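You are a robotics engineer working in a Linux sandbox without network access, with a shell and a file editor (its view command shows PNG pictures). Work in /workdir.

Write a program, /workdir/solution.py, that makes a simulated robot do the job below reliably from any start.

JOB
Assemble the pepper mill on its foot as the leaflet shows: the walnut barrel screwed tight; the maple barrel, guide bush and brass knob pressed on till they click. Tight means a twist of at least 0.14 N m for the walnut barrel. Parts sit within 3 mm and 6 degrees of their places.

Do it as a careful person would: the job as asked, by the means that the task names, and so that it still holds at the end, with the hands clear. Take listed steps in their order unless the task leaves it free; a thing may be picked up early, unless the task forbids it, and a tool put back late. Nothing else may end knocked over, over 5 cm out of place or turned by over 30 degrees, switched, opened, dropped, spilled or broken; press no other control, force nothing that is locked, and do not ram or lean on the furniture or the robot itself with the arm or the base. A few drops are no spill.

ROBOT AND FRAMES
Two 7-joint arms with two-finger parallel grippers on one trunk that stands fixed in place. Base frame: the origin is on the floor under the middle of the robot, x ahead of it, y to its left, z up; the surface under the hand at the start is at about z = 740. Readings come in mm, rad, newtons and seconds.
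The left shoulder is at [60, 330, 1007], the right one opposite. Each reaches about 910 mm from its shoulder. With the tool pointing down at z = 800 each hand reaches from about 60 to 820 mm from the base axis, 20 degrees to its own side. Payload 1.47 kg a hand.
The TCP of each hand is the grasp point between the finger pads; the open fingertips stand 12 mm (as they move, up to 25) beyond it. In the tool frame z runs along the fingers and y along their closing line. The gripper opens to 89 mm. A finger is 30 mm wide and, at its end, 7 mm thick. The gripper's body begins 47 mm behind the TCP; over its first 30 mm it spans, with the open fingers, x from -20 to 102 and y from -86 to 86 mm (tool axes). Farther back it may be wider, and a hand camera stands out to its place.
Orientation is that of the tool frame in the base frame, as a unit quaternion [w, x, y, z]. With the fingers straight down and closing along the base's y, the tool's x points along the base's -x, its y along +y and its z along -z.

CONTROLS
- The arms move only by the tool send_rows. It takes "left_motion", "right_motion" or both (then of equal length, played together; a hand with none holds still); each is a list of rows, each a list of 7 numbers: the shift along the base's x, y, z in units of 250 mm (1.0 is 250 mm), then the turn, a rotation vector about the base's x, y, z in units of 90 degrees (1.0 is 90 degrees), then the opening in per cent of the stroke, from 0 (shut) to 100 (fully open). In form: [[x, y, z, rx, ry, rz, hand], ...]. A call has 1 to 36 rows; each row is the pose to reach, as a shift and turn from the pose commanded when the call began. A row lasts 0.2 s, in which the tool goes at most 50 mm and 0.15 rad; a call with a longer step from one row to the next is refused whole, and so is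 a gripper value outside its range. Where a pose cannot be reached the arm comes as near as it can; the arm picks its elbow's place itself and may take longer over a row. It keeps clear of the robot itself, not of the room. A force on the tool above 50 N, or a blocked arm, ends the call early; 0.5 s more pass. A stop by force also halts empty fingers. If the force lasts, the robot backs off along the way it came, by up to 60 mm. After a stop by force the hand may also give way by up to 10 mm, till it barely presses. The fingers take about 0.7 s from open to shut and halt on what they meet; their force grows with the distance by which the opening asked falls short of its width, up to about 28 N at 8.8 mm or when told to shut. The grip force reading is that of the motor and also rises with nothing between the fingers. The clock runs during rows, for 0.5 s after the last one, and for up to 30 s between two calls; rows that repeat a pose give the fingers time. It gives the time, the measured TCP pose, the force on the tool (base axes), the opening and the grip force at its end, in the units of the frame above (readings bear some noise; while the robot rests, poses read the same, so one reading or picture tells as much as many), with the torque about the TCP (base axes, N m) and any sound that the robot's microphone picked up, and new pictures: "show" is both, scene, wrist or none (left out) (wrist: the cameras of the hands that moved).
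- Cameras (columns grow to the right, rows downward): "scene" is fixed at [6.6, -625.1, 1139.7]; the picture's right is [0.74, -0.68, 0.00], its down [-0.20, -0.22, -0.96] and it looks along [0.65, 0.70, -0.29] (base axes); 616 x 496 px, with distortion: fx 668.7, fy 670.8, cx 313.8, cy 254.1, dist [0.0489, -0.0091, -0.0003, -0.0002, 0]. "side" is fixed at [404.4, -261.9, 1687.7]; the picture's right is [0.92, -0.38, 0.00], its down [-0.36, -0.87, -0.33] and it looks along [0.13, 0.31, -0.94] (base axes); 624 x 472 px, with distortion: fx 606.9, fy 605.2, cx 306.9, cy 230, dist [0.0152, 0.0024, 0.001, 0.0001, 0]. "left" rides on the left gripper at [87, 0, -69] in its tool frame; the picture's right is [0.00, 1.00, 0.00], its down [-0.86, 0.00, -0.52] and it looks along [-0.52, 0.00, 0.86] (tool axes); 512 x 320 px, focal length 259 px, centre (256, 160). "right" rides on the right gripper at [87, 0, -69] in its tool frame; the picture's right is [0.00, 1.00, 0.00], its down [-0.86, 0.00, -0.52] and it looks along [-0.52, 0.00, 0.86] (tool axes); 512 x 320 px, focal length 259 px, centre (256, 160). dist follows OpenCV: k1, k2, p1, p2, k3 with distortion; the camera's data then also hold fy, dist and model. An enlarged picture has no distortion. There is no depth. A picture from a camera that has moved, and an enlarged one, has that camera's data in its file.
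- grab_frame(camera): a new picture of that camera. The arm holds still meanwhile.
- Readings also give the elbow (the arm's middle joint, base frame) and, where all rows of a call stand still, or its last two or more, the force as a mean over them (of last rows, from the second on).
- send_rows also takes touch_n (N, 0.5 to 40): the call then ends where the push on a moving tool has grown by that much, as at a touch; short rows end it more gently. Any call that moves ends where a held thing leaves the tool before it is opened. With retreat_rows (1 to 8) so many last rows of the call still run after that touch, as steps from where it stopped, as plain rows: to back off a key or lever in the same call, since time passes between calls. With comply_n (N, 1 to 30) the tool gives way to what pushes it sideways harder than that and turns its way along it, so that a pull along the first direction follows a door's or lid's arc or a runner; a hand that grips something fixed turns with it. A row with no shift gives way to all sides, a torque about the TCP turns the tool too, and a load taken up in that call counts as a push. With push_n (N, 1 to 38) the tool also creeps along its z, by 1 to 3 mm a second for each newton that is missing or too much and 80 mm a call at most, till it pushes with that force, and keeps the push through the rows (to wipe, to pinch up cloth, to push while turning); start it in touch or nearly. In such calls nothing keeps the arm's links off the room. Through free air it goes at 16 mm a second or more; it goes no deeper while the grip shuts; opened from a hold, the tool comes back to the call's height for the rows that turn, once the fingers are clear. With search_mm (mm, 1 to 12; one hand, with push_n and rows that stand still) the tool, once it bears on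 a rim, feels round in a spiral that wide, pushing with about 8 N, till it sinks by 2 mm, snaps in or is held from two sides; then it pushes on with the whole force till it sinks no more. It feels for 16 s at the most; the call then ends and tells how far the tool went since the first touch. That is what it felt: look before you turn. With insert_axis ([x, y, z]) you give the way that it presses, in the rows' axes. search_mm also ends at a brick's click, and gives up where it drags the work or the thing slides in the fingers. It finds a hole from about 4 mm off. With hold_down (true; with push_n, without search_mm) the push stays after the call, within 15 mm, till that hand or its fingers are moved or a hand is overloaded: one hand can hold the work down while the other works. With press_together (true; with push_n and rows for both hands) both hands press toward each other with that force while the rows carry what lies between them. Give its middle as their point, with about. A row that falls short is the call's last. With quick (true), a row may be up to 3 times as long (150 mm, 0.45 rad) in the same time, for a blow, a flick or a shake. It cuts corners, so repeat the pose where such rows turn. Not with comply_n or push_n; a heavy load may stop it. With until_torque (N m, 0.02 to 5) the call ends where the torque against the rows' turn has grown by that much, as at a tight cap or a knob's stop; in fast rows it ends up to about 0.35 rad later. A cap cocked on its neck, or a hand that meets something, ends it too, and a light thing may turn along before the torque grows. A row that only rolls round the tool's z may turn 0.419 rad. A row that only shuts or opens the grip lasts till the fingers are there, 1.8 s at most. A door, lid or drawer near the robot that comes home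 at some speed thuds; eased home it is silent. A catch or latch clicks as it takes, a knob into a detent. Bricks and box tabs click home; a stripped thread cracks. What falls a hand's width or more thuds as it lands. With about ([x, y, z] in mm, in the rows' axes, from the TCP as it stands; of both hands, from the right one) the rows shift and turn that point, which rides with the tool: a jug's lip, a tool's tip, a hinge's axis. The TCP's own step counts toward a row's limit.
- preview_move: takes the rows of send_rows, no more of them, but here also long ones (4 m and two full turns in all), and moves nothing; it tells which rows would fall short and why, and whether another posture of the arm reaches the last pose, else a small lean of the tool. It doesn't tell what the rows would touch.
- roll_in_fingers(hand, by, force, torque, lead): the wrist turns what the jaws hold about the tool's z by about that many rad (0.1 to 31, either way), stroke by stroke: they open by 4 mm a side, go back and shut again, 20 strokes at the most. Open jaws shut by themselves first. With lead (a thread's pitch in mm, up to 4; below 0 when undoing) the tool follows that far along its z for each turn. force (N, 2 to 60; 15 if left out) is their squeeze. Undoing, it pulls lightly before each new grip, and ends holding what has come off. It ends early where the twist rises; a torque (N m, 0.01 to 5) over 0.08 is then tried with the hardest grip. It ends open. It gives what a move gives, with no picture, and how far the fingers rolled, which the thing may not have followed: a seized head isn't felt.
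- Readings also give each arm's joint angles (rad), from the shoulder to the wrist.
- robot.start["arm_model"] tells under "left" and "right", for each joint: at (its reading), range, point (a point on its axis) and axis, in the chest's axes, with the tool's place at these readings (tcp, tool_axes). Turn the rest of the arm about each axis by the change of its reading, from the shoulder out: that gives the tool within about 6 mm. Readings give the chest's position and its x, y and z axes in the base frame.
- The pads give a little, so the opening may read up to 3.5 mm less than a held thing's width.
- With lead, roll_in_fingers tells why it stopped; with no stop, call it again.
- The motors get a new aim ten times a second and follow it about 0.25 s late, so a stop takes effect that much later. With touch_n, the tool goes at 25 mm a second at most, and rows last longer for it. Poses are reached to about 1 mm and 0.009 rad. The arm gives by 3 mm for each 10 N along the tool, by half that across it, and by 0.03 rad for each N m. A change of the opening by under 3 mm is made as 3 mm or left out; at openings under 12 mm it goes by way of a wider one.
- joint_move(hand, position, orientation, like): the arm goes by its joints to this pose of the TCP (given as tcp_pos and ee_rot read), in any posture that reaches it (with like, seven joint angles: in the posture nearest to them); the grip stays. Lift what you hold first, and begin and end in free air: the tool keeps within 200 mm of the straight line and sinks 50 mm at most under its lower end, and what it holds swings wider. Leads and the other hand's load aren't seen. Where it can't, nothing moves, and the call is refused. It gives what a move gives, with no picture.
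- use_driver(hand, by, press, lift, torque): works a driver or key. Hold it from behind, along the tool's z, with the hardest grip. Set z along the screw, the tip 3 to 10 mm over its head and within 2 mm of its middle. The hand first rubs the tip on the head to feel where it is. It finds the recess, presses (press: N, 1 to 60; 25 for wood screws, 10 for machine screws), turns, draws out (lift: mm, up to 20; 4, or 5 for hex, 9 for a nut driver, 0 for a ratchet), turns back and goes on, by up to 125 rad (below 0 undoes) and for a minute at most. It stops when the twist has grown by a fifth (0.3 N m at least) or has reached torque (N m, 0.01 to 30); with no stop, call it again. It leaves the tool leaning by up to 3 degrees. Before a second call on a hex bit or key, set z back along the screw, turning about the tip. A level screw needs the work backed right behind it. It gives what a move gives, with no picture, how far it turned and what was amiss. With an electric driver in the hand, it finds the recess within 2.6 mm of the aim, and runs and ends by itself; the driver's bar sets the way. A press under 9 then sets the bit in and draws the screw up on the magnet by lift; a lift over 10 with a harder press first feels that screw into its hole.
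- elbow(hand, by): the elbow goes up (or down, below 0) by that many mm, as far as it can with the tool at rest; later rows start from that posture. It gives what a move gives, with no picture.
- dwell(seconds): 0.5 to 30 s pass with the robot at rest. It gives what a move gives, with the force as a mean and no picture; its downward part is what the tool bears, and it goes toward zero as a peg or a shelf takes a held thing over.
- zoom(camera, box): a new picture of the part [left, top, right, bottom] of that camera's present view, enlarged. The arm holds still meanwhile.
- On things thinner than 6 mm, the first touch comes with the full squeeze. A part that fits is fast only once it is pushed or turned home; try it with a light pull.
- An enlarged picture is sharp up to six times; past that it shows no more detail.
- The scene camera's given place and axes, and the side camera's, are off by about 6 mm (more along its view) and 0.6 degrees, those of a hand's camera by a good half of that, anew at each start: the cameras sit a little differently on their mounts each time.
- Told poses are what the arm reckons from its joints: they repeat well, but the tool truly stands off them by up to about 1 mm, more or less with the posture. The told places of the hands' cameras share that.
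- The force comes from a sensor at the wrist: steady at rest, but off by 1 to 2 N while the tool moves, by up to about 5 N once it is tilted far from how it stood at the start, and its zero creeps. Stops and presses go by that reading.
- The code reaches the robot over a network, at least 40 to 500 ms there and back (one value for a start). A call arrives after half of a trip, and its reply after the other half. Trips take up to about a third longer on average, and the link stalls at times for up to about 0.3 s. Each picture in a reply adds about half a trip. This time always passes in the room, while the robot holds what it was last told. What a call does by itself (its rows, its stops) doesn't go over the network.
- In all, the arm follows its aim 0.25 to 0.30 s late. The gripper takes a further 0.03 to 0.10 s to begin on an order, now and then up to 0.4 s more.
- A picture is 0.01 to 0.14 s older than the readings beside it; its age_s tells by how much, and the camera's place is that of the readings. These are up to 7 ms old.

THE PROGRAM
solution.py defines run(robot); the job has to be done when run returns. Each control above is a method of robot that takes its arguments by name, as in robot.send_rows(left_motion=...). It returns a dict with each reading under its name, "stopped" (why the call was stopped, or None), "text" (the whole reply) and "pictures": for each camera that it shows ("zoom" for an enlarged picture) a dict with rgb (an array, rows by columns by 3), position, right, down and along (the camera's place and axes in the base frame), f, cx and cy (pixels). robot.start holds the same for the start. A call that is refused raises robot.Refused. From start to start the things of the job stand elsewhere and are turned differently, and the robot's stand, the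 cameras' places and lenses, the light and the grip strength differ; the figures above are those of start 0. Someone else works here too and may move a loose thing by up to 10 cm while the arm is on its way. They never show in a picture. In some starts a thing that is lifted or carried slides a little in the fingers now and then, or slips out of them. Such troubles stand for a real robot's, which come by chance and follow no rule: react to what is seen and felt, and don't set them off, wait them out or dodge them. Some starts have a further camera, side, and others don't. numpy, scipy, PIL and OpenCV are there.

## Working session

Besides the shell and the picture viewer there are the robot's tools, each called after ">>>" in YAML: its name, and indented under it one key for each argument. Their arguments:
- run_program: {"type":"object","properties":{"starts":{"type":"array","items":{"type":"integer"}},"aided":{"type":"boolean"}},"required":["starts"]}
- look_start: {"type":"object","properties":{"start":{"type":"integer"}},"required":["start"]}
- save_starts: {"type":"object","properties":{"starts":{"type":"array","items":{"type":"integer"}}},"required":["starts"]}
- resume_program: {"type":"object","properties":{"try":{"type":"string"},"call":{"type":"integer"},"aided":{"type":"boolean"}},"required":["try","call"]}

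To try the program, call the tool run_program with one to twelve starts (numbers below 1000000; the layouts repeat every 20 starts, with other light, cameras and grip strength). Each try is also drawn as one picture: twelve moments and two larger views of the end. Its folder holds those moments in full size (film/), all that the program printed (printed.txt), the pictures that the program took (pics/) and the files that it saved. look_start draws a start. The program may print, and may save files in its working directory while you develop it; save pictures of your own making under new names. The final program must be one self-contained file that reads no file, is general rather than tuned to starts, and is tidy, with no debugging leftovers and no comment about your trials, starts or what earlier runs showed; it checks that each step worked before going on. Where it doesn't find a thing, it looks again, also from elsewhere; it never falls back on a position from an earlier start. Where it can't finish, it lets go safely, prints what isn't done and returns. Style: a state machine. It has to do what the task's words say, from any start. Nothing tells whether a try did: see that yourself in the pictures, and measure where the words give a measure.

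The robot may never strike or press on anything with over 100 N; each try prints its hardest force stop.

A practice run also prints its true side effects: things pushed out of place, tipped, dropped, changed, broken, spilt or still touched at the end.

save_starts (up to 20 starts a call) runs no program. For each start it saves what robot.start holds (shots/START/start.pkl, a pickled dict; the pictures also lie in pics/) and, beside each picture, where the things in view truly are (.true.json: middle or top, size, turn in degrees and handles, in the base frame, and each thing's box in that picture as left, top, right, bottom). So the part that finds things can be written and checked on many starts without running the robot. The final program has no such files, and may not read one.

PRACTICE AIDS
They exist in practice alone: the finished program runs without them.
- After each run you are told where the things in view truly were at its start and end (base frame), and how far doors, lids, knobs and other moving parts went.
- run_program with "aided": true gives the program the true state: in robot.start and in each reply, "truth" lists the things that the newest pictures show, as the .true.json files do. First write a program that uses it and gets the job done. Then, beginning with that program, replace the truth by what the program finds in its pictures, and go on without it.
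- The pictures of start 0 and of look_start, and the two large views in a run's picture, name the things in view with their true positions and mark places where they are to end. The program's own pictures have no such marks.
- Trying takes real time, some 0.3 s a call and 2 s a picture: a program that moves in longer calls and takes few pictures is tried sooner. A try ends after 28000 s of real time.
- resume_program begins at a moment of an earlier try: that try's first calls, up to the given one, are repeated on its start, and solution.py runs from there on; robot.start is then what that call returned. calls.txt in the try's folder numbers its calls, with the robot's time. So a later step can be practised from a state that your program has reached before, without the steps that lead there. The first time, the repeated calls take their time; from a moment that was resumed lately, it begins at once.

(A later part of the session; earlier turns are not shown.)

```bash
cd /workdir && cat src/a_head.py && cat src/e_hand.py
```

```text
"""Assembles the pepper mill on its foot, in the order of the leaflet.

The hand cameras find every part by fitting its turned outline to the edges in a picture.
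A state machine then takes each part through pick, aim, lower, screw or press, and check.
Lengths are in mm; places are in the base frame unless they are said to be in the tool's.
"""

from collections import Counter, namedtuple

import cv2
import numpy as np
from scipy.spatial.transform import Rotation

UP = np.array([0.0, 0.0, 1.0])
BOARD_HEIGHT = 754.0    # the table and the board on it; measured again with each part
TILT = 37               # the hands lean so far that the shaft passes beside them
ROD_TOP = 168.0         # the shaft's tip over the foot's underside
PITCH = 2.5             # of the walnut barrel's thread
TIGHT = 0.18            # N m, with a margin over the 0.14 asked for
HARDEST_PRESS = 40.0    # N

# width: between the fingers. grip, back: the fingers' lowest corner over the part's underside and short of its
# axis. entry, rest, home: its underside over the foot's where it starts to engage, where its weight takes it and
# where it ends. straddle: the opening that sets the fingertips on its top. tint: see tint_of.
Part = namedtuple('Part', 'title width grip back entry rest home straddle clicks tint')
PARTS = {
    'foot': Part('mill foot', 56.8, 1.5, 12, 0, 0, 0, None, False, (-0.57, 0.02, -0.11)),
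    'shaft': Part('grinder shaft', 6, 33, 12, 16, 8, 8, None, False, (-0.38, -0.04, -0.08)),
    'coil': Part('coil spring', 12, 2, 3, ROD_TOP, 22, 22, 10, False, (-0.16, -0.06, -0.11)),
    'burr': Part('ring burr', 32, 15.5, 2, 15, 8, 8, 24, False, (-0.08, -0.07, -0.15)),
    'seat': Part('blue spring seat', 28, 0.3, 1.5, ROD_TOP, 36, 36, 10, False, (-0.41, -0.23, -0.40)),
    'walnut': Part('walnut barrel', 33.8, 53.5, 3, 32, 20, 15, 24, False, (-0.61, 0.01, -0.10)),
    'band': Part('purple band', 47, 0.3, 1, 84, 67, 67, 37, False, (-0.31, 0.04, -0.17)),
    'maple': Part('maple barrel', 53, 22, 3, 84, 83, 75, 28, True, (-0.06, -0.03, -0.04)),
    'bush': Part('guide bush', 32, 7.3, 1.5, ROD_TOP, 112, 110, 12, True, (-0.51, -0.09, -0.19)),
    'head': Part('domed head', 55, 4, 2, ROD_TOP, 117, 117, 10, False, (-0.47, 0.03, -0.10)),
    'collar': Part('steel collar', 26, 0.3, 1, ROD_TOP, 151, 151, 10, False, (-0.11, -0.07, -0.14)),
    'knob': Part('brass knob', 20, 2, 2, ROD_TOP, 161, 159, 0, True, (-0.25, 0.05, 0.16)),
}


# ---------------------------------------------------------------- the hands

CAMERA_PLACE = np.array([86.5, 0.0, -69.5])
CAMERA_AXES = unit(np.array([[0, 1, 0], [-0.857, 0, -0.516], [-0.516, 0, 0.857]]))
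CAMERA_FOCAL, CAMERA_SIZE = 259.0, np.array([512, 320])
STROKE = 88.8
WRIST_BEHIND, WRIST_REACH = 165.0, 690.0    # level distances of the wrist: from the leaning tool, from the shoulder
TOUCH = 4.0     # N
GIVE = 0.25     # mm that a hand drifts from its shoulder for each mm that it is pressed down
# Edges of a finger that its camera sees, in tool axes from the middle of the pad's end.
FINGER_EDGES = np.array([[(14.87, 2.8, -1.44), (14.87, 6, -1.44)], [(15.87, 6.95, -5), (15.87, 6.95, -16)],
                         [(7.9, 12, -12), (7.9, 13.5, -12)], [(7.92, 13.9, -17), (7.92, 13.9, -30)],
                         [(10, 0.1, -1.44), (-10, 0.1, -1.44)], [(-14.6, 0.1, -6), (-14.6, 0.1, -30)]])
# Boxes (two corners, tool axes) round the gripper's body, the wrist, the plug and the camera.
BODY_BOXES = np.array([[(-25, -52, -140), (25, 52, -47)], [(-45, -45, -260), (45, 45, -125)],
                       [(-56, -18, -119), (-25, 18, -77)], [(25, -14, -100), (98, 14, -62)],
                       [(98, -14, -100), (112, 14, -80)]], float)


class Stuck(Exception):
    """The job cannot go on."""


class Setback(Exception):
    """A step did not work and is to be tried again."""


class Lost(Setback):
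    """A thing is no longer where it was seen."""


def attitude(azimuth, tilt=TILT):
    """The tool pointing down and leaning toward the azimuth (degrees), its camera underneath."""
    return Rotation.from_euler('yz', [-tilt, azimuth], degrees=True).as_matrix() @ np.diag([-1.0, 1, -1])


def heading(rot):
    """Level unit vectors ahead of the tool and to its left."""
    left = unit(rot[:, 1] * [1, 1, 0])
    return np.cross(left, UP), left


def finger_end(opening):
    return np.sqrt(55 ** 2 - (opening / 2 - 8.9) ** 2) - 30


def grip_place(spot, rot, width, grip, back):
    """The TCP that puts the fingers' lowest corner so far over a spot and so far short of it."""
    return spot + grip * UP - back * heading(rot)[0] - rot @ [15, 0, finger_end(width)]


def finger_boxes(opening):
    y, z = opening / 2, finger_end(opening)
    boxes = np.array([[(-16, y, z - 45), (16, y + 7, z)], [(-8, y + 7, z - 60), (8, y + 14, z - 12)],
                      [(-20, y + 3, -75), (20, 56 + 0.34 * opening, z - 42)]])
    return np.vstack([boxes, np.sort(boxes * [1, -1, 1], 1)])


def hand_points(opening):
    """Points all over the hand, in tool axes."""
    points = []
    for low, high in np.vstack([finger_boxes(opening), BODY_BOXES]):
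        grid = np.stack(np.meshgrid(*[np.linspace(a, b, int((b - a) / 7) + 2) for a, b in zip(low, high)]), -1)
        points.append(grid[((grid == low) | (grid == high)).any(-1)])
    return np.vstack(points)


class Fingers:
    """The fingers as a shape to fit, in tool axes."""
    radius, bottom, top, rough = 40, 10, 10, 0.06

    def __init__(self, opening):
        ends = FINGER_EDGES + [0, opening / 2, finger_end(opening)]
        ends = np.vstack([ends, ends * [1, -1, 1]])
        self.points = np.linspace(ends[:, 0], ends[:, 1], 10).reshape(-1, 3)
        self.tangents = np.tile(unit(ends[:, 1] - ends[:, 0]), (10, 1))

    def edges(self, eye, step):
        return self.points, self.tangents


class Hand:
    """One arm with its gripper and camera. pos and rot are measured, aim and aim_rot commanded."""

    def __init__(self, robot, side):
        self.robot, self.side, self.sign = robot, side, 1 if side == 'left' else -1
        self.shoulder = np.array([60, 330 * self.sign, 1007])
        self.eye, self.axes = CAMERA_PLACE, CAMERA_AXES
        self.bias = np.zeros(3)
        self.load = None
        self.clicks = 0
        self.read(robot.start)
        self.aim, self.aim_rot, self.asked = self.pos, self.rot, self.opening
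        self.usual_joints = None    # kept while the arm is in its screwing posture

    def read(self, reply):
        self.pos = np.array(reply[self.side + '_tcp_pos']) + self.bias
        self.rot = Rotation.from_quat(np.roll(reply[self.side + '_ee_rot'], -1)).as_matrix()
        self.opening = reply[self.side + '_opening']
        self.joints = reply[self.side + '_joint angles']
        self.force = np.array(reply[self.side + '_wrist_force'])
        self.torque = np.array(reply[self.side + '_ft_torque'])
        self.listen(reply)

    def listen(self, reply):
        heard = ' '.join(line for line in (reply.get('text') or '').splitlines() if line.startswith('heard'))
        self.clicks += 'snap' in heard or 'click' in heard

    def plane(self, point):
        """Azimuth from the shoulder to a point."""
        return np.degrees(np.arctan2(point[1] - self.shoulder[1], point[0] - self.shoulder[0]))

    def azimuth(self):
        ahead = heading(self.aim_rot)[0]
        return np.degrees(np.arctan2(ahead[1], ahead[0]))

    def stroke_about(self, axis):
        """The highest and lowest azimuth that the screwing posture reaches round an upright axis."""
        distance = np.linalg.norm((axis - self.shoulder)[:2])
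        cos = (distance ** 2 + WRIST_BEHIND ** 2 - WRIST_REACH ** 2) / (2 * distance * WRIST_BEHIND)
        offsets = np.array([22, np.degrees(np.arccos(np.clip(cos, 0, 0.5)))])
        return sorted(np.clip(self.plane(axis) - self.sign * offsets, -125, 125), reverse=True)

    def send(self, shifts, turns=None, pressing=False, **options):
        """Play rows of shifts and turns. Tells whether the call was stopped."""
        turns = np.zeros_like(shifts) if turns is None else turns
        rows = np.c_[shifts / 250, turns / (np.pi / 2), np.full(len(shifts), min(100 * self.asked / STROKE, 100))]
        reply = self.robot.send_rows(**{self.side + '_motion': rows.tolist()}, **options)
        if not self.load and 'left the tool' in (reply['stopped'] or ''):
            reply = self.robot.send_rows(**{self.side + '_motion': rows.tolist()}, **options)
        self.read(reply)
        self.aim, self.aim_rot = self.aim + shifts[-1], turn_by(turns[-1]) @ self.aim_rot
        if reply['stopped'] or not pressing:
            gain = 1 if reply['stopped'] or np.linalg.norm(self.pos - self.aim) > 3 else 0.25
            self.aim = self.aim + gain * (self.pos - self.aim)
            self.aim_rot = turn_by(gain * Rotation.from_matrix(self.rot @ self.aim_rot.T).as_rotvec()) @ self.aim_rot
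        if self.load and self.opening < PARTS[self.load[0]].width - 4.5:
            title, self.load = PARTS[self.load[0]].title, None
            raise Lost(f'the {title} slipped out of the fingers')
        return bool(reply['stopped'])

    def move(self, pos, rot=None, **options):
        """Go straight to a pose, easing in and out."""
        rot = self.aim_rot if rot is None else rot
        for _ in range(4):
            shift, turn = pos - self.aim, Rotation.from_matrix(rot @ self.aim_rot.T).as_rotvec()
            if np.linalg.norm(shift) < 0.3 and np.linalg.norm(turn) < 0.003:
                return
            count = int(max(np.linalg.norm(shift) / (20 if self.load else 28), np.linalg.norm(turn) / 0.085)) + 2
            share = (1 - np.cos(np.pi * np.arange(1, min(count, 36) + 1) / min(count, 36)))[:, None] / 2
            share *= min(1, 36 / count)
            if self.send(share * shift, share * turn, **options):
                raise Setback(f'something is in the way of the {self.side} hand')
            if count <= 36 and np.linalg.norm(pos - self.pos) < 2.5:
                return
        raise Setback(f'the {self.side} hand cannot reach its place')

    def sink(self, pos, pace):
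        """Go to a place at so many mm a row, or till the hand touches. Tells whether it touched."""
        count = min(int(np.linalg.norm(pos - self.aim) / pace) + 1, 36)
        return self.send(np.arange(1, count + 1)[:, None] / count * (pos - self.aim), touch_n=TOUCH)

    def circle(self, axis, angle, down, pace, **options):
        """Turn about an upright axis at so many rad a row, sinking on the way. Tells whether it was stopped."""
        count = int(abs(angle) / pace) + 1
        share, arm = np.arange(1, count + 1)[:, None] / count, self.aim - axis
        return self.send(Rotation.from_rotvec(share * angle * UP).apply(arm) - arm - share * down * UP,
                         share * angle * UP, **options)

    def stand(self):
        """Rest for a steady reading."""
        self.send(np.zeros((3, 3)), pressing=True)

    def push(self, force, depth):
        """Press straight down to a force, a depth or a little past a click, and ease off. Tells how far it sank."""
        self.stand()
        start, zero, clicks = self.pos, self.force, self.clicks
        outward = unit((start - self.shoulder) * [1, 1, 0])
        for _ in range(30):
            felt, drift = self.force - zero, self.pos - start
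            if self.clicks > clicks:
                force, clicks = min(force, felt[2] + 6), self.clicks
            if felt[2] > force - 0.5 or -drift[2] > depth:
                break
            step = np.clip((force - felt[2]) / 3, 1, 4)
            sideways = (0.15 * felt - 0.4 * drift) * [1, 1, 0] - GIVE * step * outward
            if self.send(np.array([[0.5], [1], [1], [1]]) * (sideways - step * UP), pressing=True):
                break
        sunk = start[2] - self.pos[2]
        self.send(np.arange(1, 5)[:, None] / 4 * (start - (sunk - 0.3) * UP - self.aim))
        return sunk

    def grip(self, opening):
        self.asked = min(opening, STROKE)
        self.send(np.zeros((3, 3)))

    def swing(self, pos, rot, like):
        """Go by the joints to another posture of the arm."""
        self.read(self.robot.joint_move(hand=self.side, position=pos.tolist(), like=list(like),
                                        orientation=np.roll(Rotation.from_matrix(rot).as_quat(), 1).tolist()))
        self.aim, self.aim_rot = self.pos, self.rot

    def hold(self, name, pose):
        """Note where a part with that pose sits in the tool."""
        self.load = name, (pose[:3] - self.pos) @ self.rot, lean(pose)[:, 2] @ self.rot

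    def load_pose(self):
        return pose_of(self.pos + self.rot @ self.load[1], self.rot @ self.load[2])

    def carrying(self, spot, rot):
        """The tool's pose, near rot, that has the load upright with its underside at the spot."""
        rot = lean(pose_of(spot, rot @ self.load[2])).T @ rot
        return spot - rot @ self.load[1], rot

    def points(self, opening):
        """Points of the hand and its load, in tool axes."""
        if not self.load:
            return hand_points(opening)
        shape = shape_of(self.load[0])
        ends = (shape.hull(self.load_pose()) - self.pos) @ self.rot
        stub = self.load[1] - (7 if self.load[0] == 'shaft' else 0) * self.load[2]
        return np.vstack([hand_points(opening), ends, stub])

    def picture(self, box):
        """An enlarged picture, as a view in tool axes. Its camera's place tells the hand's pose best."""
        reply = self.robot.zoom(camera=self.side, box=[int(round(edge)) for edge in box])
        self.listen(reply)
        picture = reply['pictures']['zoom']
        self.rot = Rotation.from_matrix(np.array([picture[key] for key in ('right', 'down', 'along')]).T
                                        @ CAMERA_AXES).as_matrix()
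        pos = picture['position'] - self.rot @ CAMERA_PLACE
        change = 0.5 * (pos - self.pos)
        self.pos, self.bias, self.aim = pos, self.bias + change, self.aim + 0.5 * change
        image = np.log(picture['rgb'].astype(np.float32) + 40)
        return View(image, self.eye, self.axes, picture['f'], (picture['cx'] - 0.5, picture['cy'] - 0.5))

    def look(self, points=None, margin=0):
        """A view in the base frame, enlarged on the points and a margin round them."""
        middle, half = CAMERA_SIZE / 2, CAMERA_SIZE / 2
        if points is not None:
            seen = ((points - self.pos) @ self.rot - self.eye) @ self.axes.T
            pixels = np.vstack([CAMERA_FOCAL * (seen[:, :2] + side) / np.maximum(seen[:, 2:], 20) for side in (-margin, margin)])
            low, high = (np.clip(edge + middle, 0, CAMERA_SIZE) for edge in (pixels.min(0), pixels.max(0)))
            half = half * np.clip(((high - low) / CAMERA_SIZE).max(), 1 / 6, 1)
            middle = np.clip((low + high) / 2, half, CAMERA_SIZE - half)
        view = self.picture(np.r_[middle - half, middle + half])
        pos, rot, boxes = self.pos, self.rot, finger_boxes(self.opening) + [[-0.7], [0.7]]

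        def blocked(places):
            way = ((places - pos) @ rot - self.eye)[:, None, None]
            crossings = (boxes - self.eye) / np.where(way == 0, 1e-9, way)
            enter, leave = crossings.min(2).max(2), crossings.max(2).min(2)
            return ((enter < leave) & (enter < 1) & (leave > 0)).any(1)
        return View(view.image, pos + rot @ self.eye, self.axes @ rot.T, view.focal, view.centre, blocked)

    def calibrate_place(self):
        """Find where the camera sits from how it sees the fingers. Tells whether it saw them."""
        view = self.picture([106, 132, 406, 320])
        fits = [locate(Fingers(self.opening), view, np.r_[depth * self.axes[2], 0, 0], [4, 4, 4, 1e-5, 1e-5])
                for depth in (-6, 0, 6)]
        pose, share = max(fits, key=lambda fit: fit[1])
        if share > 0.55:
            self.eye = self.eye - pose[:3]
        return share > 0.55

    def calibrate_turn(self, sights):
        """Find how the camera is turned from sights of one thing, all taken in one attitude. Gives its place."""
        rows = [sight.weight @ np.c_[np.eye(3), np.cross(np.eye(3), sight.pose[:3] - sight.eye)] for sight in sights]
        rows = np.vstack(rows + [np.c_[np.zeros((3, 3)), np.eye(3) / 0.008]])
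        sides = np.hstack([sight.weight @ sight.pose[:3] for sight in sights] + [np.zeros(3)])
        answer = np.linalg.lstsq(rows, sides, rcond=None)[0]
        if abs(rows @ answer - sides).max() > 4:
            raise Lost('the mill foot was moved')
        turn, tips = turn_by(answer[3:] @ self.rot).T, np.array([0, 0, 15.0])
        eye, self.axes = tips + turn.T @ (self.eye - tips), self.axes @ turn
        self.eye, shift = eye, self.rot @ (eye - self.eye)
        return answer[:3] + shift
```

```bash
cd /workdir && cat src/f_job.py
```

```text
# ---------------------------------------------------------------- sights

Sight = namedtuple('Sight', 'eye pose weight')


def sight_of(name, shape, view, mean, sigma):
    """Find a shape near a pose. A picture tells its direction well and, by its size, its distance roughly."""
    pose, share = locate(shape, view, mean, sigma)
    if share < 0.45:
        raise Lost(f'the {PARTS[name].title} is not where it should be')
    ray = pose[:3] + lean(pose)[:, 2] * (shape.top + shape.bottom) / 2 - view.eye
    along, distance = np.outer(unit(ray), unit(ray)), np.linalg.norm(ray)
    across_error, along_error = 0.03 + 0.0008 * distance, distance * (0.002 + shape.rough / shape.radius)
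    return Sight(view.eye, pose, (np.eye(3) - along) / across_error + along / along_error)


def crossing(sights, mean, sigma):
    """The place that suits the sights and a first guess best. Older sights count if they agree with the last."""
    last = sights[-1]
    sights = [s for s in sights if np.linalg.norm(np.cross(s.pose[:3] - last.pose[:3], unit(last.pose[:3] - last.eye))) < 3]
    rows = np.vstack([s.weight for s in sights] + [np.diag(1 / np.array(sigma))])
    sides = np.hstack([s.weight @ s.pose[:3] for s in sights] + [mean / sigma])
    return np.linalg.lstsq(rows, sides, rcond=None)[0]


def height_of(name):
    return max(z for _, z in OUTLINES[name])


# ---------------------------------------------------------------- the job

SCREWING_JOINTS = {'left': [0.3, 0.7, -0.2, 1.5, 0.6, 0.8, 1.6], 'right': [0.3, 0.8, 0.2, 1.4, 0.6, 0.9, 1.4]}
MOST_SETBACKS = 6


class Job:
    """The state machine. Each state is a method that returns the next one, or None at the end."""

    def __init__(self, robot):
        self.robot = robot
        self.hands = Hand(robot, 'left'), Hand(robot, 'right')
        self.hand = self.hands[0]       # the one at work
        self.uncalibrated = list(self.hands)
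        self.corners = self.middle = None
        self.places = {}                # undersides of the foot and of the loose parts
        self.built = {'foot': 0}        # heights of the parts in the mill
        self.setbacks = Counter()
        self.lost = True                # whether the board has to be looked over
        self.begin_part()

    def begin_part(self):
        self.name = next((name for name in PARTS if name not in self.built), None)
        self.part = PARTS.get(self.name)
        self.in_mill = self.tight = False
        self.target = None              # where the part's underside is to go next
        self.gap = 0.0                  # how far it stands over its place
        self.presses = 0
        for hand in self.hands:
            hand.clicks = 0

    def run(self):
        state = self.find_board
        while state:
            try:
                state = state()
            except (Setback, self.robot.Refused) as trouble:
                print(f'Setback: {trouble}')
                self.setbacks[self.name] += 1
                self.lost = self.lost or isinstance(trouble, Lost)
                state = self.recover if self.setbacks[self.name] <= MOST_SETBACKS else self.give_up
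            except Stuck as trouble:
                print(f'Stuck: {trouble}')
                state = self.give_up

    # ------------------------------------------------------------ what is known

    @property
    def mill(self):
        return self.places['foot']

    def other(self, hand):
        return self.hands[hand is self.hands[0]]

    def heights(self):
        """Of all parts in the mill, with the present one if it has been let go there."""
        return {**self.built, self.name: self.part.home + self.gap} if self.in_mill else self.built

    def stack_below(self, height):
        """The mill so far, to be fitted over a stretch up to a height, or up to the foot's rim."""
        return stack_of(self.built, (height - 45, max(height, height_of('foot')) + 0.5))

    def room(self, points, without):
        """The least distance from the points to the things on the board, taken as upright cylinders."""
        standing = [(name, place) for name, place in self.places.items() if name not in ('foot', without)]
        standing += [(name, self.mill + height * UP) for name, height in self.built.items() if name != without]
        posts = np.array([(*place[:2], shape_of(name).radius, place[2] + height_of(name)) for name, place in standing])
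        beside = np.linalg.norm(points[:, None, :2] - posts[:, :2], axis=2) - posts[:, 2]
        return np.maximum(beside, points[:, 2:] - posts[:, 3]).min() if len(posts) else np.inf

    def best_approach(self, name, place, hands, offsets, tilt=TILT):
        """The hand and attitude with the most room at a thing; offsets from the arm's plane, the easiest first."""
        part, options = PARTS[name], []
        for hand in hands:
            for rank, offset in enumerate(offsets):
                rot = attitude(hand.plane(place) + hand.sign * offset, tilt)
                points = hand_points(part.width + 18) @ rot.T + grip_place(place, rot, part.width, part.grip, part.back)
                room = min(self.room(points - depth * rot[:, 2], name) for depth in (0, 25, 50, 75))
                reach = np.linalg.norm((place - hand.shoulder)[:2])
                options.append((min(room, 14) - 0.5 * rank - 0.02 * reach - 0.2 * max(reach - 740, 0), hand, rot))
        return max(options, key=lambda option: option[0])[1:]

    # ------------------------------------------------------------ ways of moving

    def overhead(self, hand, pos, rot):
        """The place over pos where the hand and its load pass over everything."""
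        lowest = (hand.points(hand.opening) @ rot[2]).min()
        return np.r_[pos[:2], max(pos[2], BOARD_HEIGHT + ROD_TOP + 18 - lowest)]

    def travel(self, hand, pos, rot):
        """Rise, go over the top of everything and come down at a pose."""
        hand.move(self.overhead(hand, hand.aim, hand.aim_rot))
        over = self.overhead(hand, pos, rot)
        hand.move(over, rot)
        if over[2] > pos[2] + 1:
            hand.move(pos, rot, touch_n=TOUCH + 1)

    def parking_place(self, hand):
        return np.array([min(self.middle[0] - 110, 420), self.middle[1] + 300 * hand.sign, 1030])

    def park(self, hand):
        """Take a hand out of the way, in its usual posture."""
        place = self.parking_place(hand)
        usual, screwing = (attitude(hand.plane(place) + hand.sign * offset) for offset in (45, -55))
        if np.linalg.norm(hand.aim - place) > 30:
            self.travel(hand, place, usual if hand.usual_joints is None else screwing)
        if hand.usual_joints is not None:
            hand.swing(place, usual, hand.usual_joints)
            hand.usual_joints = None

    def work_with(self, hand):
        """Give the room over the board to one hand."""
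        for other in self.hands:
            if other is not hand or other.usual_joints is not None:
                self.park(other)
        self.hand = hand

    def take(self, hand, name, shape, place, rot, higher=0.0):
        """Close in on a thing, looking at it on the way, and shut the fingers on it. Gives where it stood."""
        part, level, sights = PARTS[name], place[2], []

        def grip_at(spot):
            return grip_place(spot, rot, part.width, part.grip + higher, part.back)

        def look(spread):
            view = hand.look(shape.hull(pose_of(place)), 4 + 2 * spread)
            sights.append(sight_of(name, shape, view, pose_of(place), [spread, spread, 0.8, 0.005, 0.005]))
            return crossing(sights, np.r_[place[:2], level], [30, 30, 0.7])

        hand.asked = part.width + 18
        self.travel(hand, self.overhead(hand, grip_at(place) - 110 * heading(rot)[0], rot), rot)
        place = look(6)
        hand.move(grip_at(place) - 70 * rot[:, 2], rot, touch_n=TOUCH + 1)
        place = look(3)
        hand.move(grip_at(place) - 4 * rot[:, 2], rot, touch_n=TOUCH + 1)
        place = look(2)
        if hand.sink(grip_at(place), 1.5):
            hand.move(hand.aim + 0.8 * UP)
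        hand.grip(0)
        if not -4 < hand.opening - part.width < 2:
            raise Lost(f'the fingers missed the {part.title}')
        return place

    def let_go(self, hand, width):
        """Open the fingers and draw back along them."""
        hand.load = None
        hand.grip(width + 13)
        hand.move(hand.aim - 65 * hand.aim_rot[:, 2])

    def see_load(self, view):
        """Note where the part now sits in the fingers."""
        shape, before = shape_of(self.name), self.hand.load_pose()
        sight = sight_of(self.name, shape, view, before, [1.5, 1.5, 1.5, 0.04, 0.04])
        doubt = 0.1 if self.name in DOMED else 0.02 + 2 * shape.rough / shape.radius
        turned = np.linalg.norm(sight.pose[3:] - before[3:]) > doubt
        if not turned:
            sight = sight_of(self.name, shape, view, before, [1.5, 1.5, 1.5, 1e-4, 1e-4])
        slid = turned or abs(sight.pose[2] - before[2]) > 1
        place = crossing([sight], before[:3], np.full(3, 2.0 if slid else 0.45))
        self.hand.hold(self.name, np.r_[place, sight.pose[3:]])

    # ------------------------------------------------------------ states

    def find_board(self):
        views = []
        for station in (None, (330, 140), (480, 200), (400, 420)):
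            for hand in self.hands:
                if station:
                    hand.move(np.array([station[0], station[1] * hand.sign, 1090]), attitude(0, 0))
                views.append(hand.look())
            self.corners = find_board(views, BOARD_HEIGHT)
            if self.corners is not None and cv2.contourArea(self.corners) > 105000:
                self.middle = self.corners.mean(0).astype(float)
                return self.find_fingers
        raise Stuck('the board is not to be seen')

    def find_fingers(self):
        for hand in self.hands:
            self.work_with(hand)
            hand.asked = 50
            for dx, dy in ((-180, 30), (-160, 110), (-210, -30)):
                self.travel(hand, np.r_[self.middle + [dx, dy * hand.sign], 965], attitude(0, 0))
                if hand.calibrate_place():
                    break
            else:
                raise Stuck(f'the {hand.side} camera does not show its fingers')
        return self.survey

    def survey(self):
        """Look over the board with the free hands till the mill and the next part are found."""
        top = max(height + height_of(name) for name, height in self.heights().items() if name != 'shaft')
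        wanted = {name: (shape_of(name), PARTS[name].tint) for name in PARTS if name not in self.heights()}
        wanted['foot'] = stack_of(self.heights(), (0, top)), PARTS['foot'].tint if top < 30 else None
        needed = {'foot'} if self.in_mill or any(hand.load for hand in self.hands) else {'foot', self.name}
        found = {}
        for dx, dy in ((-90, 110), (-50, 10), (-130, 170)):
            for hand in sorted((hand for hand in self.hands if not hand.load), key=lambda hand: hand is not self.hand):
                self.work_with(hand)
                centre = self.middle + [0, dy * hand.sign]
                self.travel(hand, np.r_[centre + [dx, 0], 1030], attitude(0, 0))
                view = hand.look(np.array([[*centre + (x, y), BOARD_HEIGHT + 0.25 * (x + 140)]
                                           for x in (-140, 140) for y in (-170, 170)]))
                for name, (score, place) in things_in(view, wanted, self.corners, BOARD_HEIGHT, 15).items():
                    score -= 0.001 * abs(place[1] - centre[1])
                    if score > found.get(name, (0,))[0]:
                        found[name] = score, place
            if needed <= found.keys():
                self.places = {name: np.r_[place[:2], BOARD_HEIGHT] for name, (_, place) in found.items()}
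                self.lost = False
                return self.calibrate
        raise Stuck(' and '.join(f'the {PARTS[name].title}' for name in needed - found.keys()) + ' cannot be found')

    def calibrate(self):
        """Let each camera see the foot from four places, to learn how it is turned on its mount."""
        rot, shape = attitude(0, 10), shape_of('foot')
        while self.uncalibrated:
            hand, sights = self.uncalibrated[-1], []
            self.work_with(hand)
            for offset in ((-250, 0, 360), (-195, 80, 285), (-195, -80, 285), (-170, 0, 270)):
                hand.move(self.mill + offset - rot @ hand.eye, rot)
                view = hand.look(shape.hull(pose_of(self.mill)), 14)
                sights.append(sight_of('foot', shape, view, pose_of(self.mill), [5, 5, 3, 0.004, 0.004]))
            self.places['foot'] = np.r_[hand.calibrate_turn(sights)[:2], BOARD_HEIGHT]
            self.uncalibrated.pop()
        if self.in_mill:
            return self.return_to_mill
        return self.carry if any(hand.load for hand in self.hands) else self.pick

    def pick(self):
        if self.name not in self.places:
            return self.survey
        hand, rot = self.best_approach(self.name, self.places[self.name], self.hands, (45, 35, 55, 27, 65, 75, 85))
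        self.work_with(hand)
        self.places[self.name] = self.take(hand, self.name, shape_of(self.name), self.places[self.name], rot)
        hand.hold(self.name, pose_of(self.places[self.name]))
        hand.move(hand.aim + 15 * UP)
        return self.carry

    def carry(self):
        """Bring the part over the mill and find, from two sides and then from close by, where it has to enter."""
        hand = next(hand for hand in self.hands if hand.load)
        self.work_with(hand)
        on_rod = self.part.entry == ROD_TOP
        rot = self.attitude_at_mill(hand)
        ahead, left = heading(rot)
        if on_rod:
            shape = stack_of({name: height - ROD_TOP for name, height in self.built.items()}, (-30, 0))
            origin, entry, tilt = self.mill + ROD_TOP * UP, 0, 0.03
        else:
            shape, origin, entry, tilt = self.stack_below(self.part.entry), self.mill, self.part.entry, 0.004
        level, sights = origin[2], []

        def look(spread, others):
            view = hand.look(np.vstack([shape.hull(pose_of(origin)), *others]), 3 + 2 * spread)
            if others:
                self.see_load(view)
            view = view.behind(shape_of(self.name), hand.load_pose())
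            sights.append(sight_of('foot', shape, view, pose_of(origin), [spread, spread, 0.8, tilt, tilt]))
            return crossing(sights, np.r_[origin[:2], level], [30, 30, 0.7])

        for side in (1, -1):
            stand = side * 40 * left if on_rod else side * 70 * left - 100 * ahead
            self.travel(hand, *hand.carrying(self.mill + (ROD_TOP + 27) * UP + stand, rot))
            origin = look(5 if side > 0 else 3, [])
        self.travel(hand, *hand.carrying(origin + (entry + 12) * UP, rot))
        for _ in range(3):
            origin = look(1.5, [shape_of(self.name).hull(hand.load_pose())])
            self.target = origin + entry * UP
            miss = hand.load_pose() - pose_of(self.target)
            hand.move(*hand.carrying(self.target + 6 * UP, rot))
            if np.linalg.norm(miss[:2]) < 1.2 and np.linalg.norm(miss[3:]) < 0.015:
                break
        if not on_rod:
            self.places['foot'] = origin
        return self.lower

    def attitude_at_mill(self, hand):
        offsets = (45, 35, 55, 27, 65, 75)
        options = []
        for rank, offset in enumerate(offsets):
            rot = attitude(hand.plane(self.mill) + hand.sign * offset)
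            pos = grip_place(self.mill + self.part.home * UP, rot, self.part.width, self.part.grip, self.part.back)
            points = hand_points(self.part.width + 13) @ rot.T + pos
            points = points[np.linalg.norm(points[:, :2] - self.mill[:2], axis=1) > 45]
            options.append((min(self.room(points, self.name), 14) - 0.5 * rank, rot))
        return max(options, key=lambda option: option[0])[1]

    def lower(self):
        """Feel the part into its place, slowly where it enters and where it lands, and let go."""
        hand, part = self.hand, self.part
        level = self.target[2] - part.entry

        def height():
            return hand.load_pose()[2] - level

        def down_to(goal, pace):
            for _ in range(3):
                if height() < max(goal + 0.7, part.rest + 1.5):
                    return True
                touched = hand.sink(np.r_[hand.aim[:2], hand.pos[2] + max(goal, part.rest - 2) - height()], pace)
                if touched and height() > part.rest + 1.5 and hand.push(7, 3) < 1:
                    break
            return False

        landed = down_to(part.entry - 6, 1.2) and down_to(part.rest + 10, 5.0) and down_to(part.rest - 2, 1.5)
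        if landed and part.rest > part.home + 5:
            hand.push(10, 3)
        if not landed and height() > part.entry - 2.5:
            hand.move(hand.aim + 12 * UP)
            raise Setback(f'the {part.title} did not enter')
        self.in_mill, self.gap = True, max(height(), part.home) - part.home
        self.let_go(hand, part.width)
        return self.check

    def return_to_mill(self):
        hand = min(self.hands, key=lambda hand: np.linalg.norm(self.mill - hand.shoulder))
        self.work_with(hand)
        rot, part = self.attitude_at_mill(hand), self.part
        hand.asked = part.width + 13
        self.travel(hand, grip_place(self.mill + part.home * UP, rot, part.width, part.grip, part.back) - 65 * rot[:, 2], rot)
        return self.check

    def check(self):
        """See how the part sits on the mill, and choose what it still needs."""
        name, part, hand = self.name, self.part, self.hand
        shape, below = shape_of(name), self.stack_below(part.home)
        home = pose_of(self.mill + part.home * UP)
        view = hand.look(np.vstack([shape.hull(home), below.hull(pose_of(self.mill))]), 8)
        sight = sight_of('foot', below, view.behind(shape, home), pose_of(self.mill), [2.5, 2.5, 0.6, 0.004, 0.004])
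        self.places['foot'] = np.r_[sight.pose[:2], BOARD_HEIGHT]
        home = pose_of(sight.pose[:3] + part.home * UP)
        self.in_mill = False
        pose = sight_of(name, shape, view.behind(below, sight.pose), home, [0.3, 0.3, 4, 0.05, 0.05]).pose
        self.in_mill, self.gap = True, pose[2] - home[2]
        self.places.pop(name, None)
        seated = self.gap < 1.8 and (name in DOMED or np.linalg.norm(pose[3:]) < np.radians(4.5))
        if name == 'walnut':
            if not (seated and self.tight):
                return self.hold_mill
        elif not seated or (part.clicks and not any(hand.clicks for hand in self.hands) and self.presses < 2):
            return self.press
        self.built[name] = part.home
        self.begin_part()
        return self.pick if self.name else self.finish

    def press(self):
        """Set the fingertips on the part's top, either side of the shaft, and press it home."""
        hand, part = self.hand, self.part
        self.presses += 1
        if self.presses > 3 or part.straddle is None:
            raise Stuck(f'the {part.title} does not go home')
        rot, top = hand.aim_rot, self.mill + (part.home + self.gap + height_of(self.name)) * UP
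        hand.grip(part.straddle)
        hand.move(grip_place(top, rot, part.straddle, 5, 0), rot, touch_n=TOUCH)
        if hand.sink(hand.aim - (10 + max(self.gap, 0)) * UP, 1.2):
            hand.push(HARDEST_PRESS if part.clicks else 10, 5 + max(self.gap, 0))
        hand.move(hand.aim + 5 * UP)
        hand.asked = part.width + 13
        hand.move(grip_place(self.mill + part.home * UP, rot, part.width, part.grip, part.back) - 65 * rot[:, 2])
        return self.check

    def hold_mill(self):
        """For screwing, the hands face each other: the farther one takes the foot, the nearer one the barrel's neck."""
        self.presses += 1
        if self.presses > 3:
            raise Stuck('the walnut barrel does not come tight')
        for hand in self.hands:
            self.park(hand)
        for hand in self.hands:
            place, joints = self.parking_place(hand), hand.joints
            hand.swing(place, attitude(hand.plane(place) - 55 * hand.sign), SCREWING_JOINTS[hand.side])
            hand.usual_joints = joints
        self.hand, holder = sorted(self.hands, key=lambda hand: np.linalg.norm(self.mill - hand.shoulder))
        _, rot = self.best_approach('foot', self.mill, [holder], (-57, -47, -67, -37, -77), 42)
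        shape = stack_of(self.heights(), (0, 60))
        self.places['foot'] = self.take(holder, 'foot', shape, self.mill, rot)
        rot, shape = attitude(self.hand.plane(self.mill) - 45 * self.hand.sign), Shape([OUTLINES['walnut']], (15, 70))
        self.target = self.take(self.hand, 'walnut', shape, self.mill + (self.part.home + self.gap) * UP, rot, 2.5)
        return self.screw

    def screw(self):
        """Turn the barrel clockwise, stroke by stroke, till it is tight."""
        turner, axis, drop = self.hand, self.target, 0.0
        first, last = turner.stroke_about(axis)
        arm = (turner.aim - axis) @ turner.aim_rot
        turns = (self.part.rest - self.part.home) / PITCH + 1
        for _ in range(int(turns * 360 / (first - last)) + 2):
            sweep = np.radians(turner.azimuth() - last)
            down = np.clip(self.gap - drop, 0, PITCH * sweep / (2 * np.pi))
            self.tight = turner.circle(axis, -sweep, down, 0.075, until_torque=0.14) and self.tighten()
            if self.tight:
                break
            drop += down
            turner.grip(self.part.width + 11)
            turner.circle(axis, np.radians(first - turner.azimuth()), 0, 0.12)
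            turner.move(axis + attitude(first) @ arm - drop * UP, attitude(first))
            turner.grip(0)
        self.let_go(turner, self.part.width)
        self.let_go(self.other(turner), PARTS['foot'].width)
        return self.check

    def twist(self):
        """The clockwise torque on the barrel, as both wrists feel it."""
        reply, felt = self.robot.dwell(seconds=0.8), []
        for hand in (self.hand, self.other(self.hand)):
            hand.read(reply)
            felt.append(hand.torque[2] + np.cross(hand.pos - self.target, hand.force)[2] / 1000)
        return (felt[0] - felt[1]) / 2

    def tighten(self):
        """Creep on from a fresh grip. Tells whether the twist rose to what is needed."""
        self.hand.grip(self.part.width + 11)
        free = self.twist()
        self.hand.grip(0)
        for _ in range(10):
            self.hand.circle(self.target, -0.025, 0, 0.02, pressing=True)
            if self.twist() - free > TIGHT:
                return True
        return False

    def recover(self):
        """Get both hands clear, keeping hold of a part that is still in the fingers, and look afresh."""
        for hand in self.hands:
            if not hand.load and self.overhead(hand, hand.aim, hand.aim_rot)[2] > hand.aim[2] + 25:
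                self.let_go(hand, max(hand.opening, self.part.width if self.part else 0))
        if self.middle is None:
            return self.find_board
        if not self.name:
            return self.finish
        return self.survey if self.lost else self.calibrate

    def finish(self):
        for hand in self.hands:
            self.park(hand)

    def give_up(self):
        """Put down what is held, take the hands away and tell what is left."""
        try:
            for hand in self.hands:
                if hand.load:
                    place = self.places.get(self.name, np.r_[self.middle - [90, 0], BOARD_HEIGHT])
                    self.work_with(hand)
                    pos, rot = hand.carrying(place, attitude(hand.plane(place) + 45 * hand.sign))
                    self.travel(hand, pos + 10 * UP, rot)
                    hand.sink(pos - 2 * UP, 1.5)
                    self.let_go(hand, self.part.width)
            if self.middle is not None:
                self.recover()
                self.finish()
        except (Setback, self.robot.Refused) as trouble:
            print(f'The hands are not clear: {trouble}')
        print('Not done: ' + ', '.join(part.title for name, part in PARTS.items() if name not in self.built))


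def run(robot):
    Job(robot).run()
```

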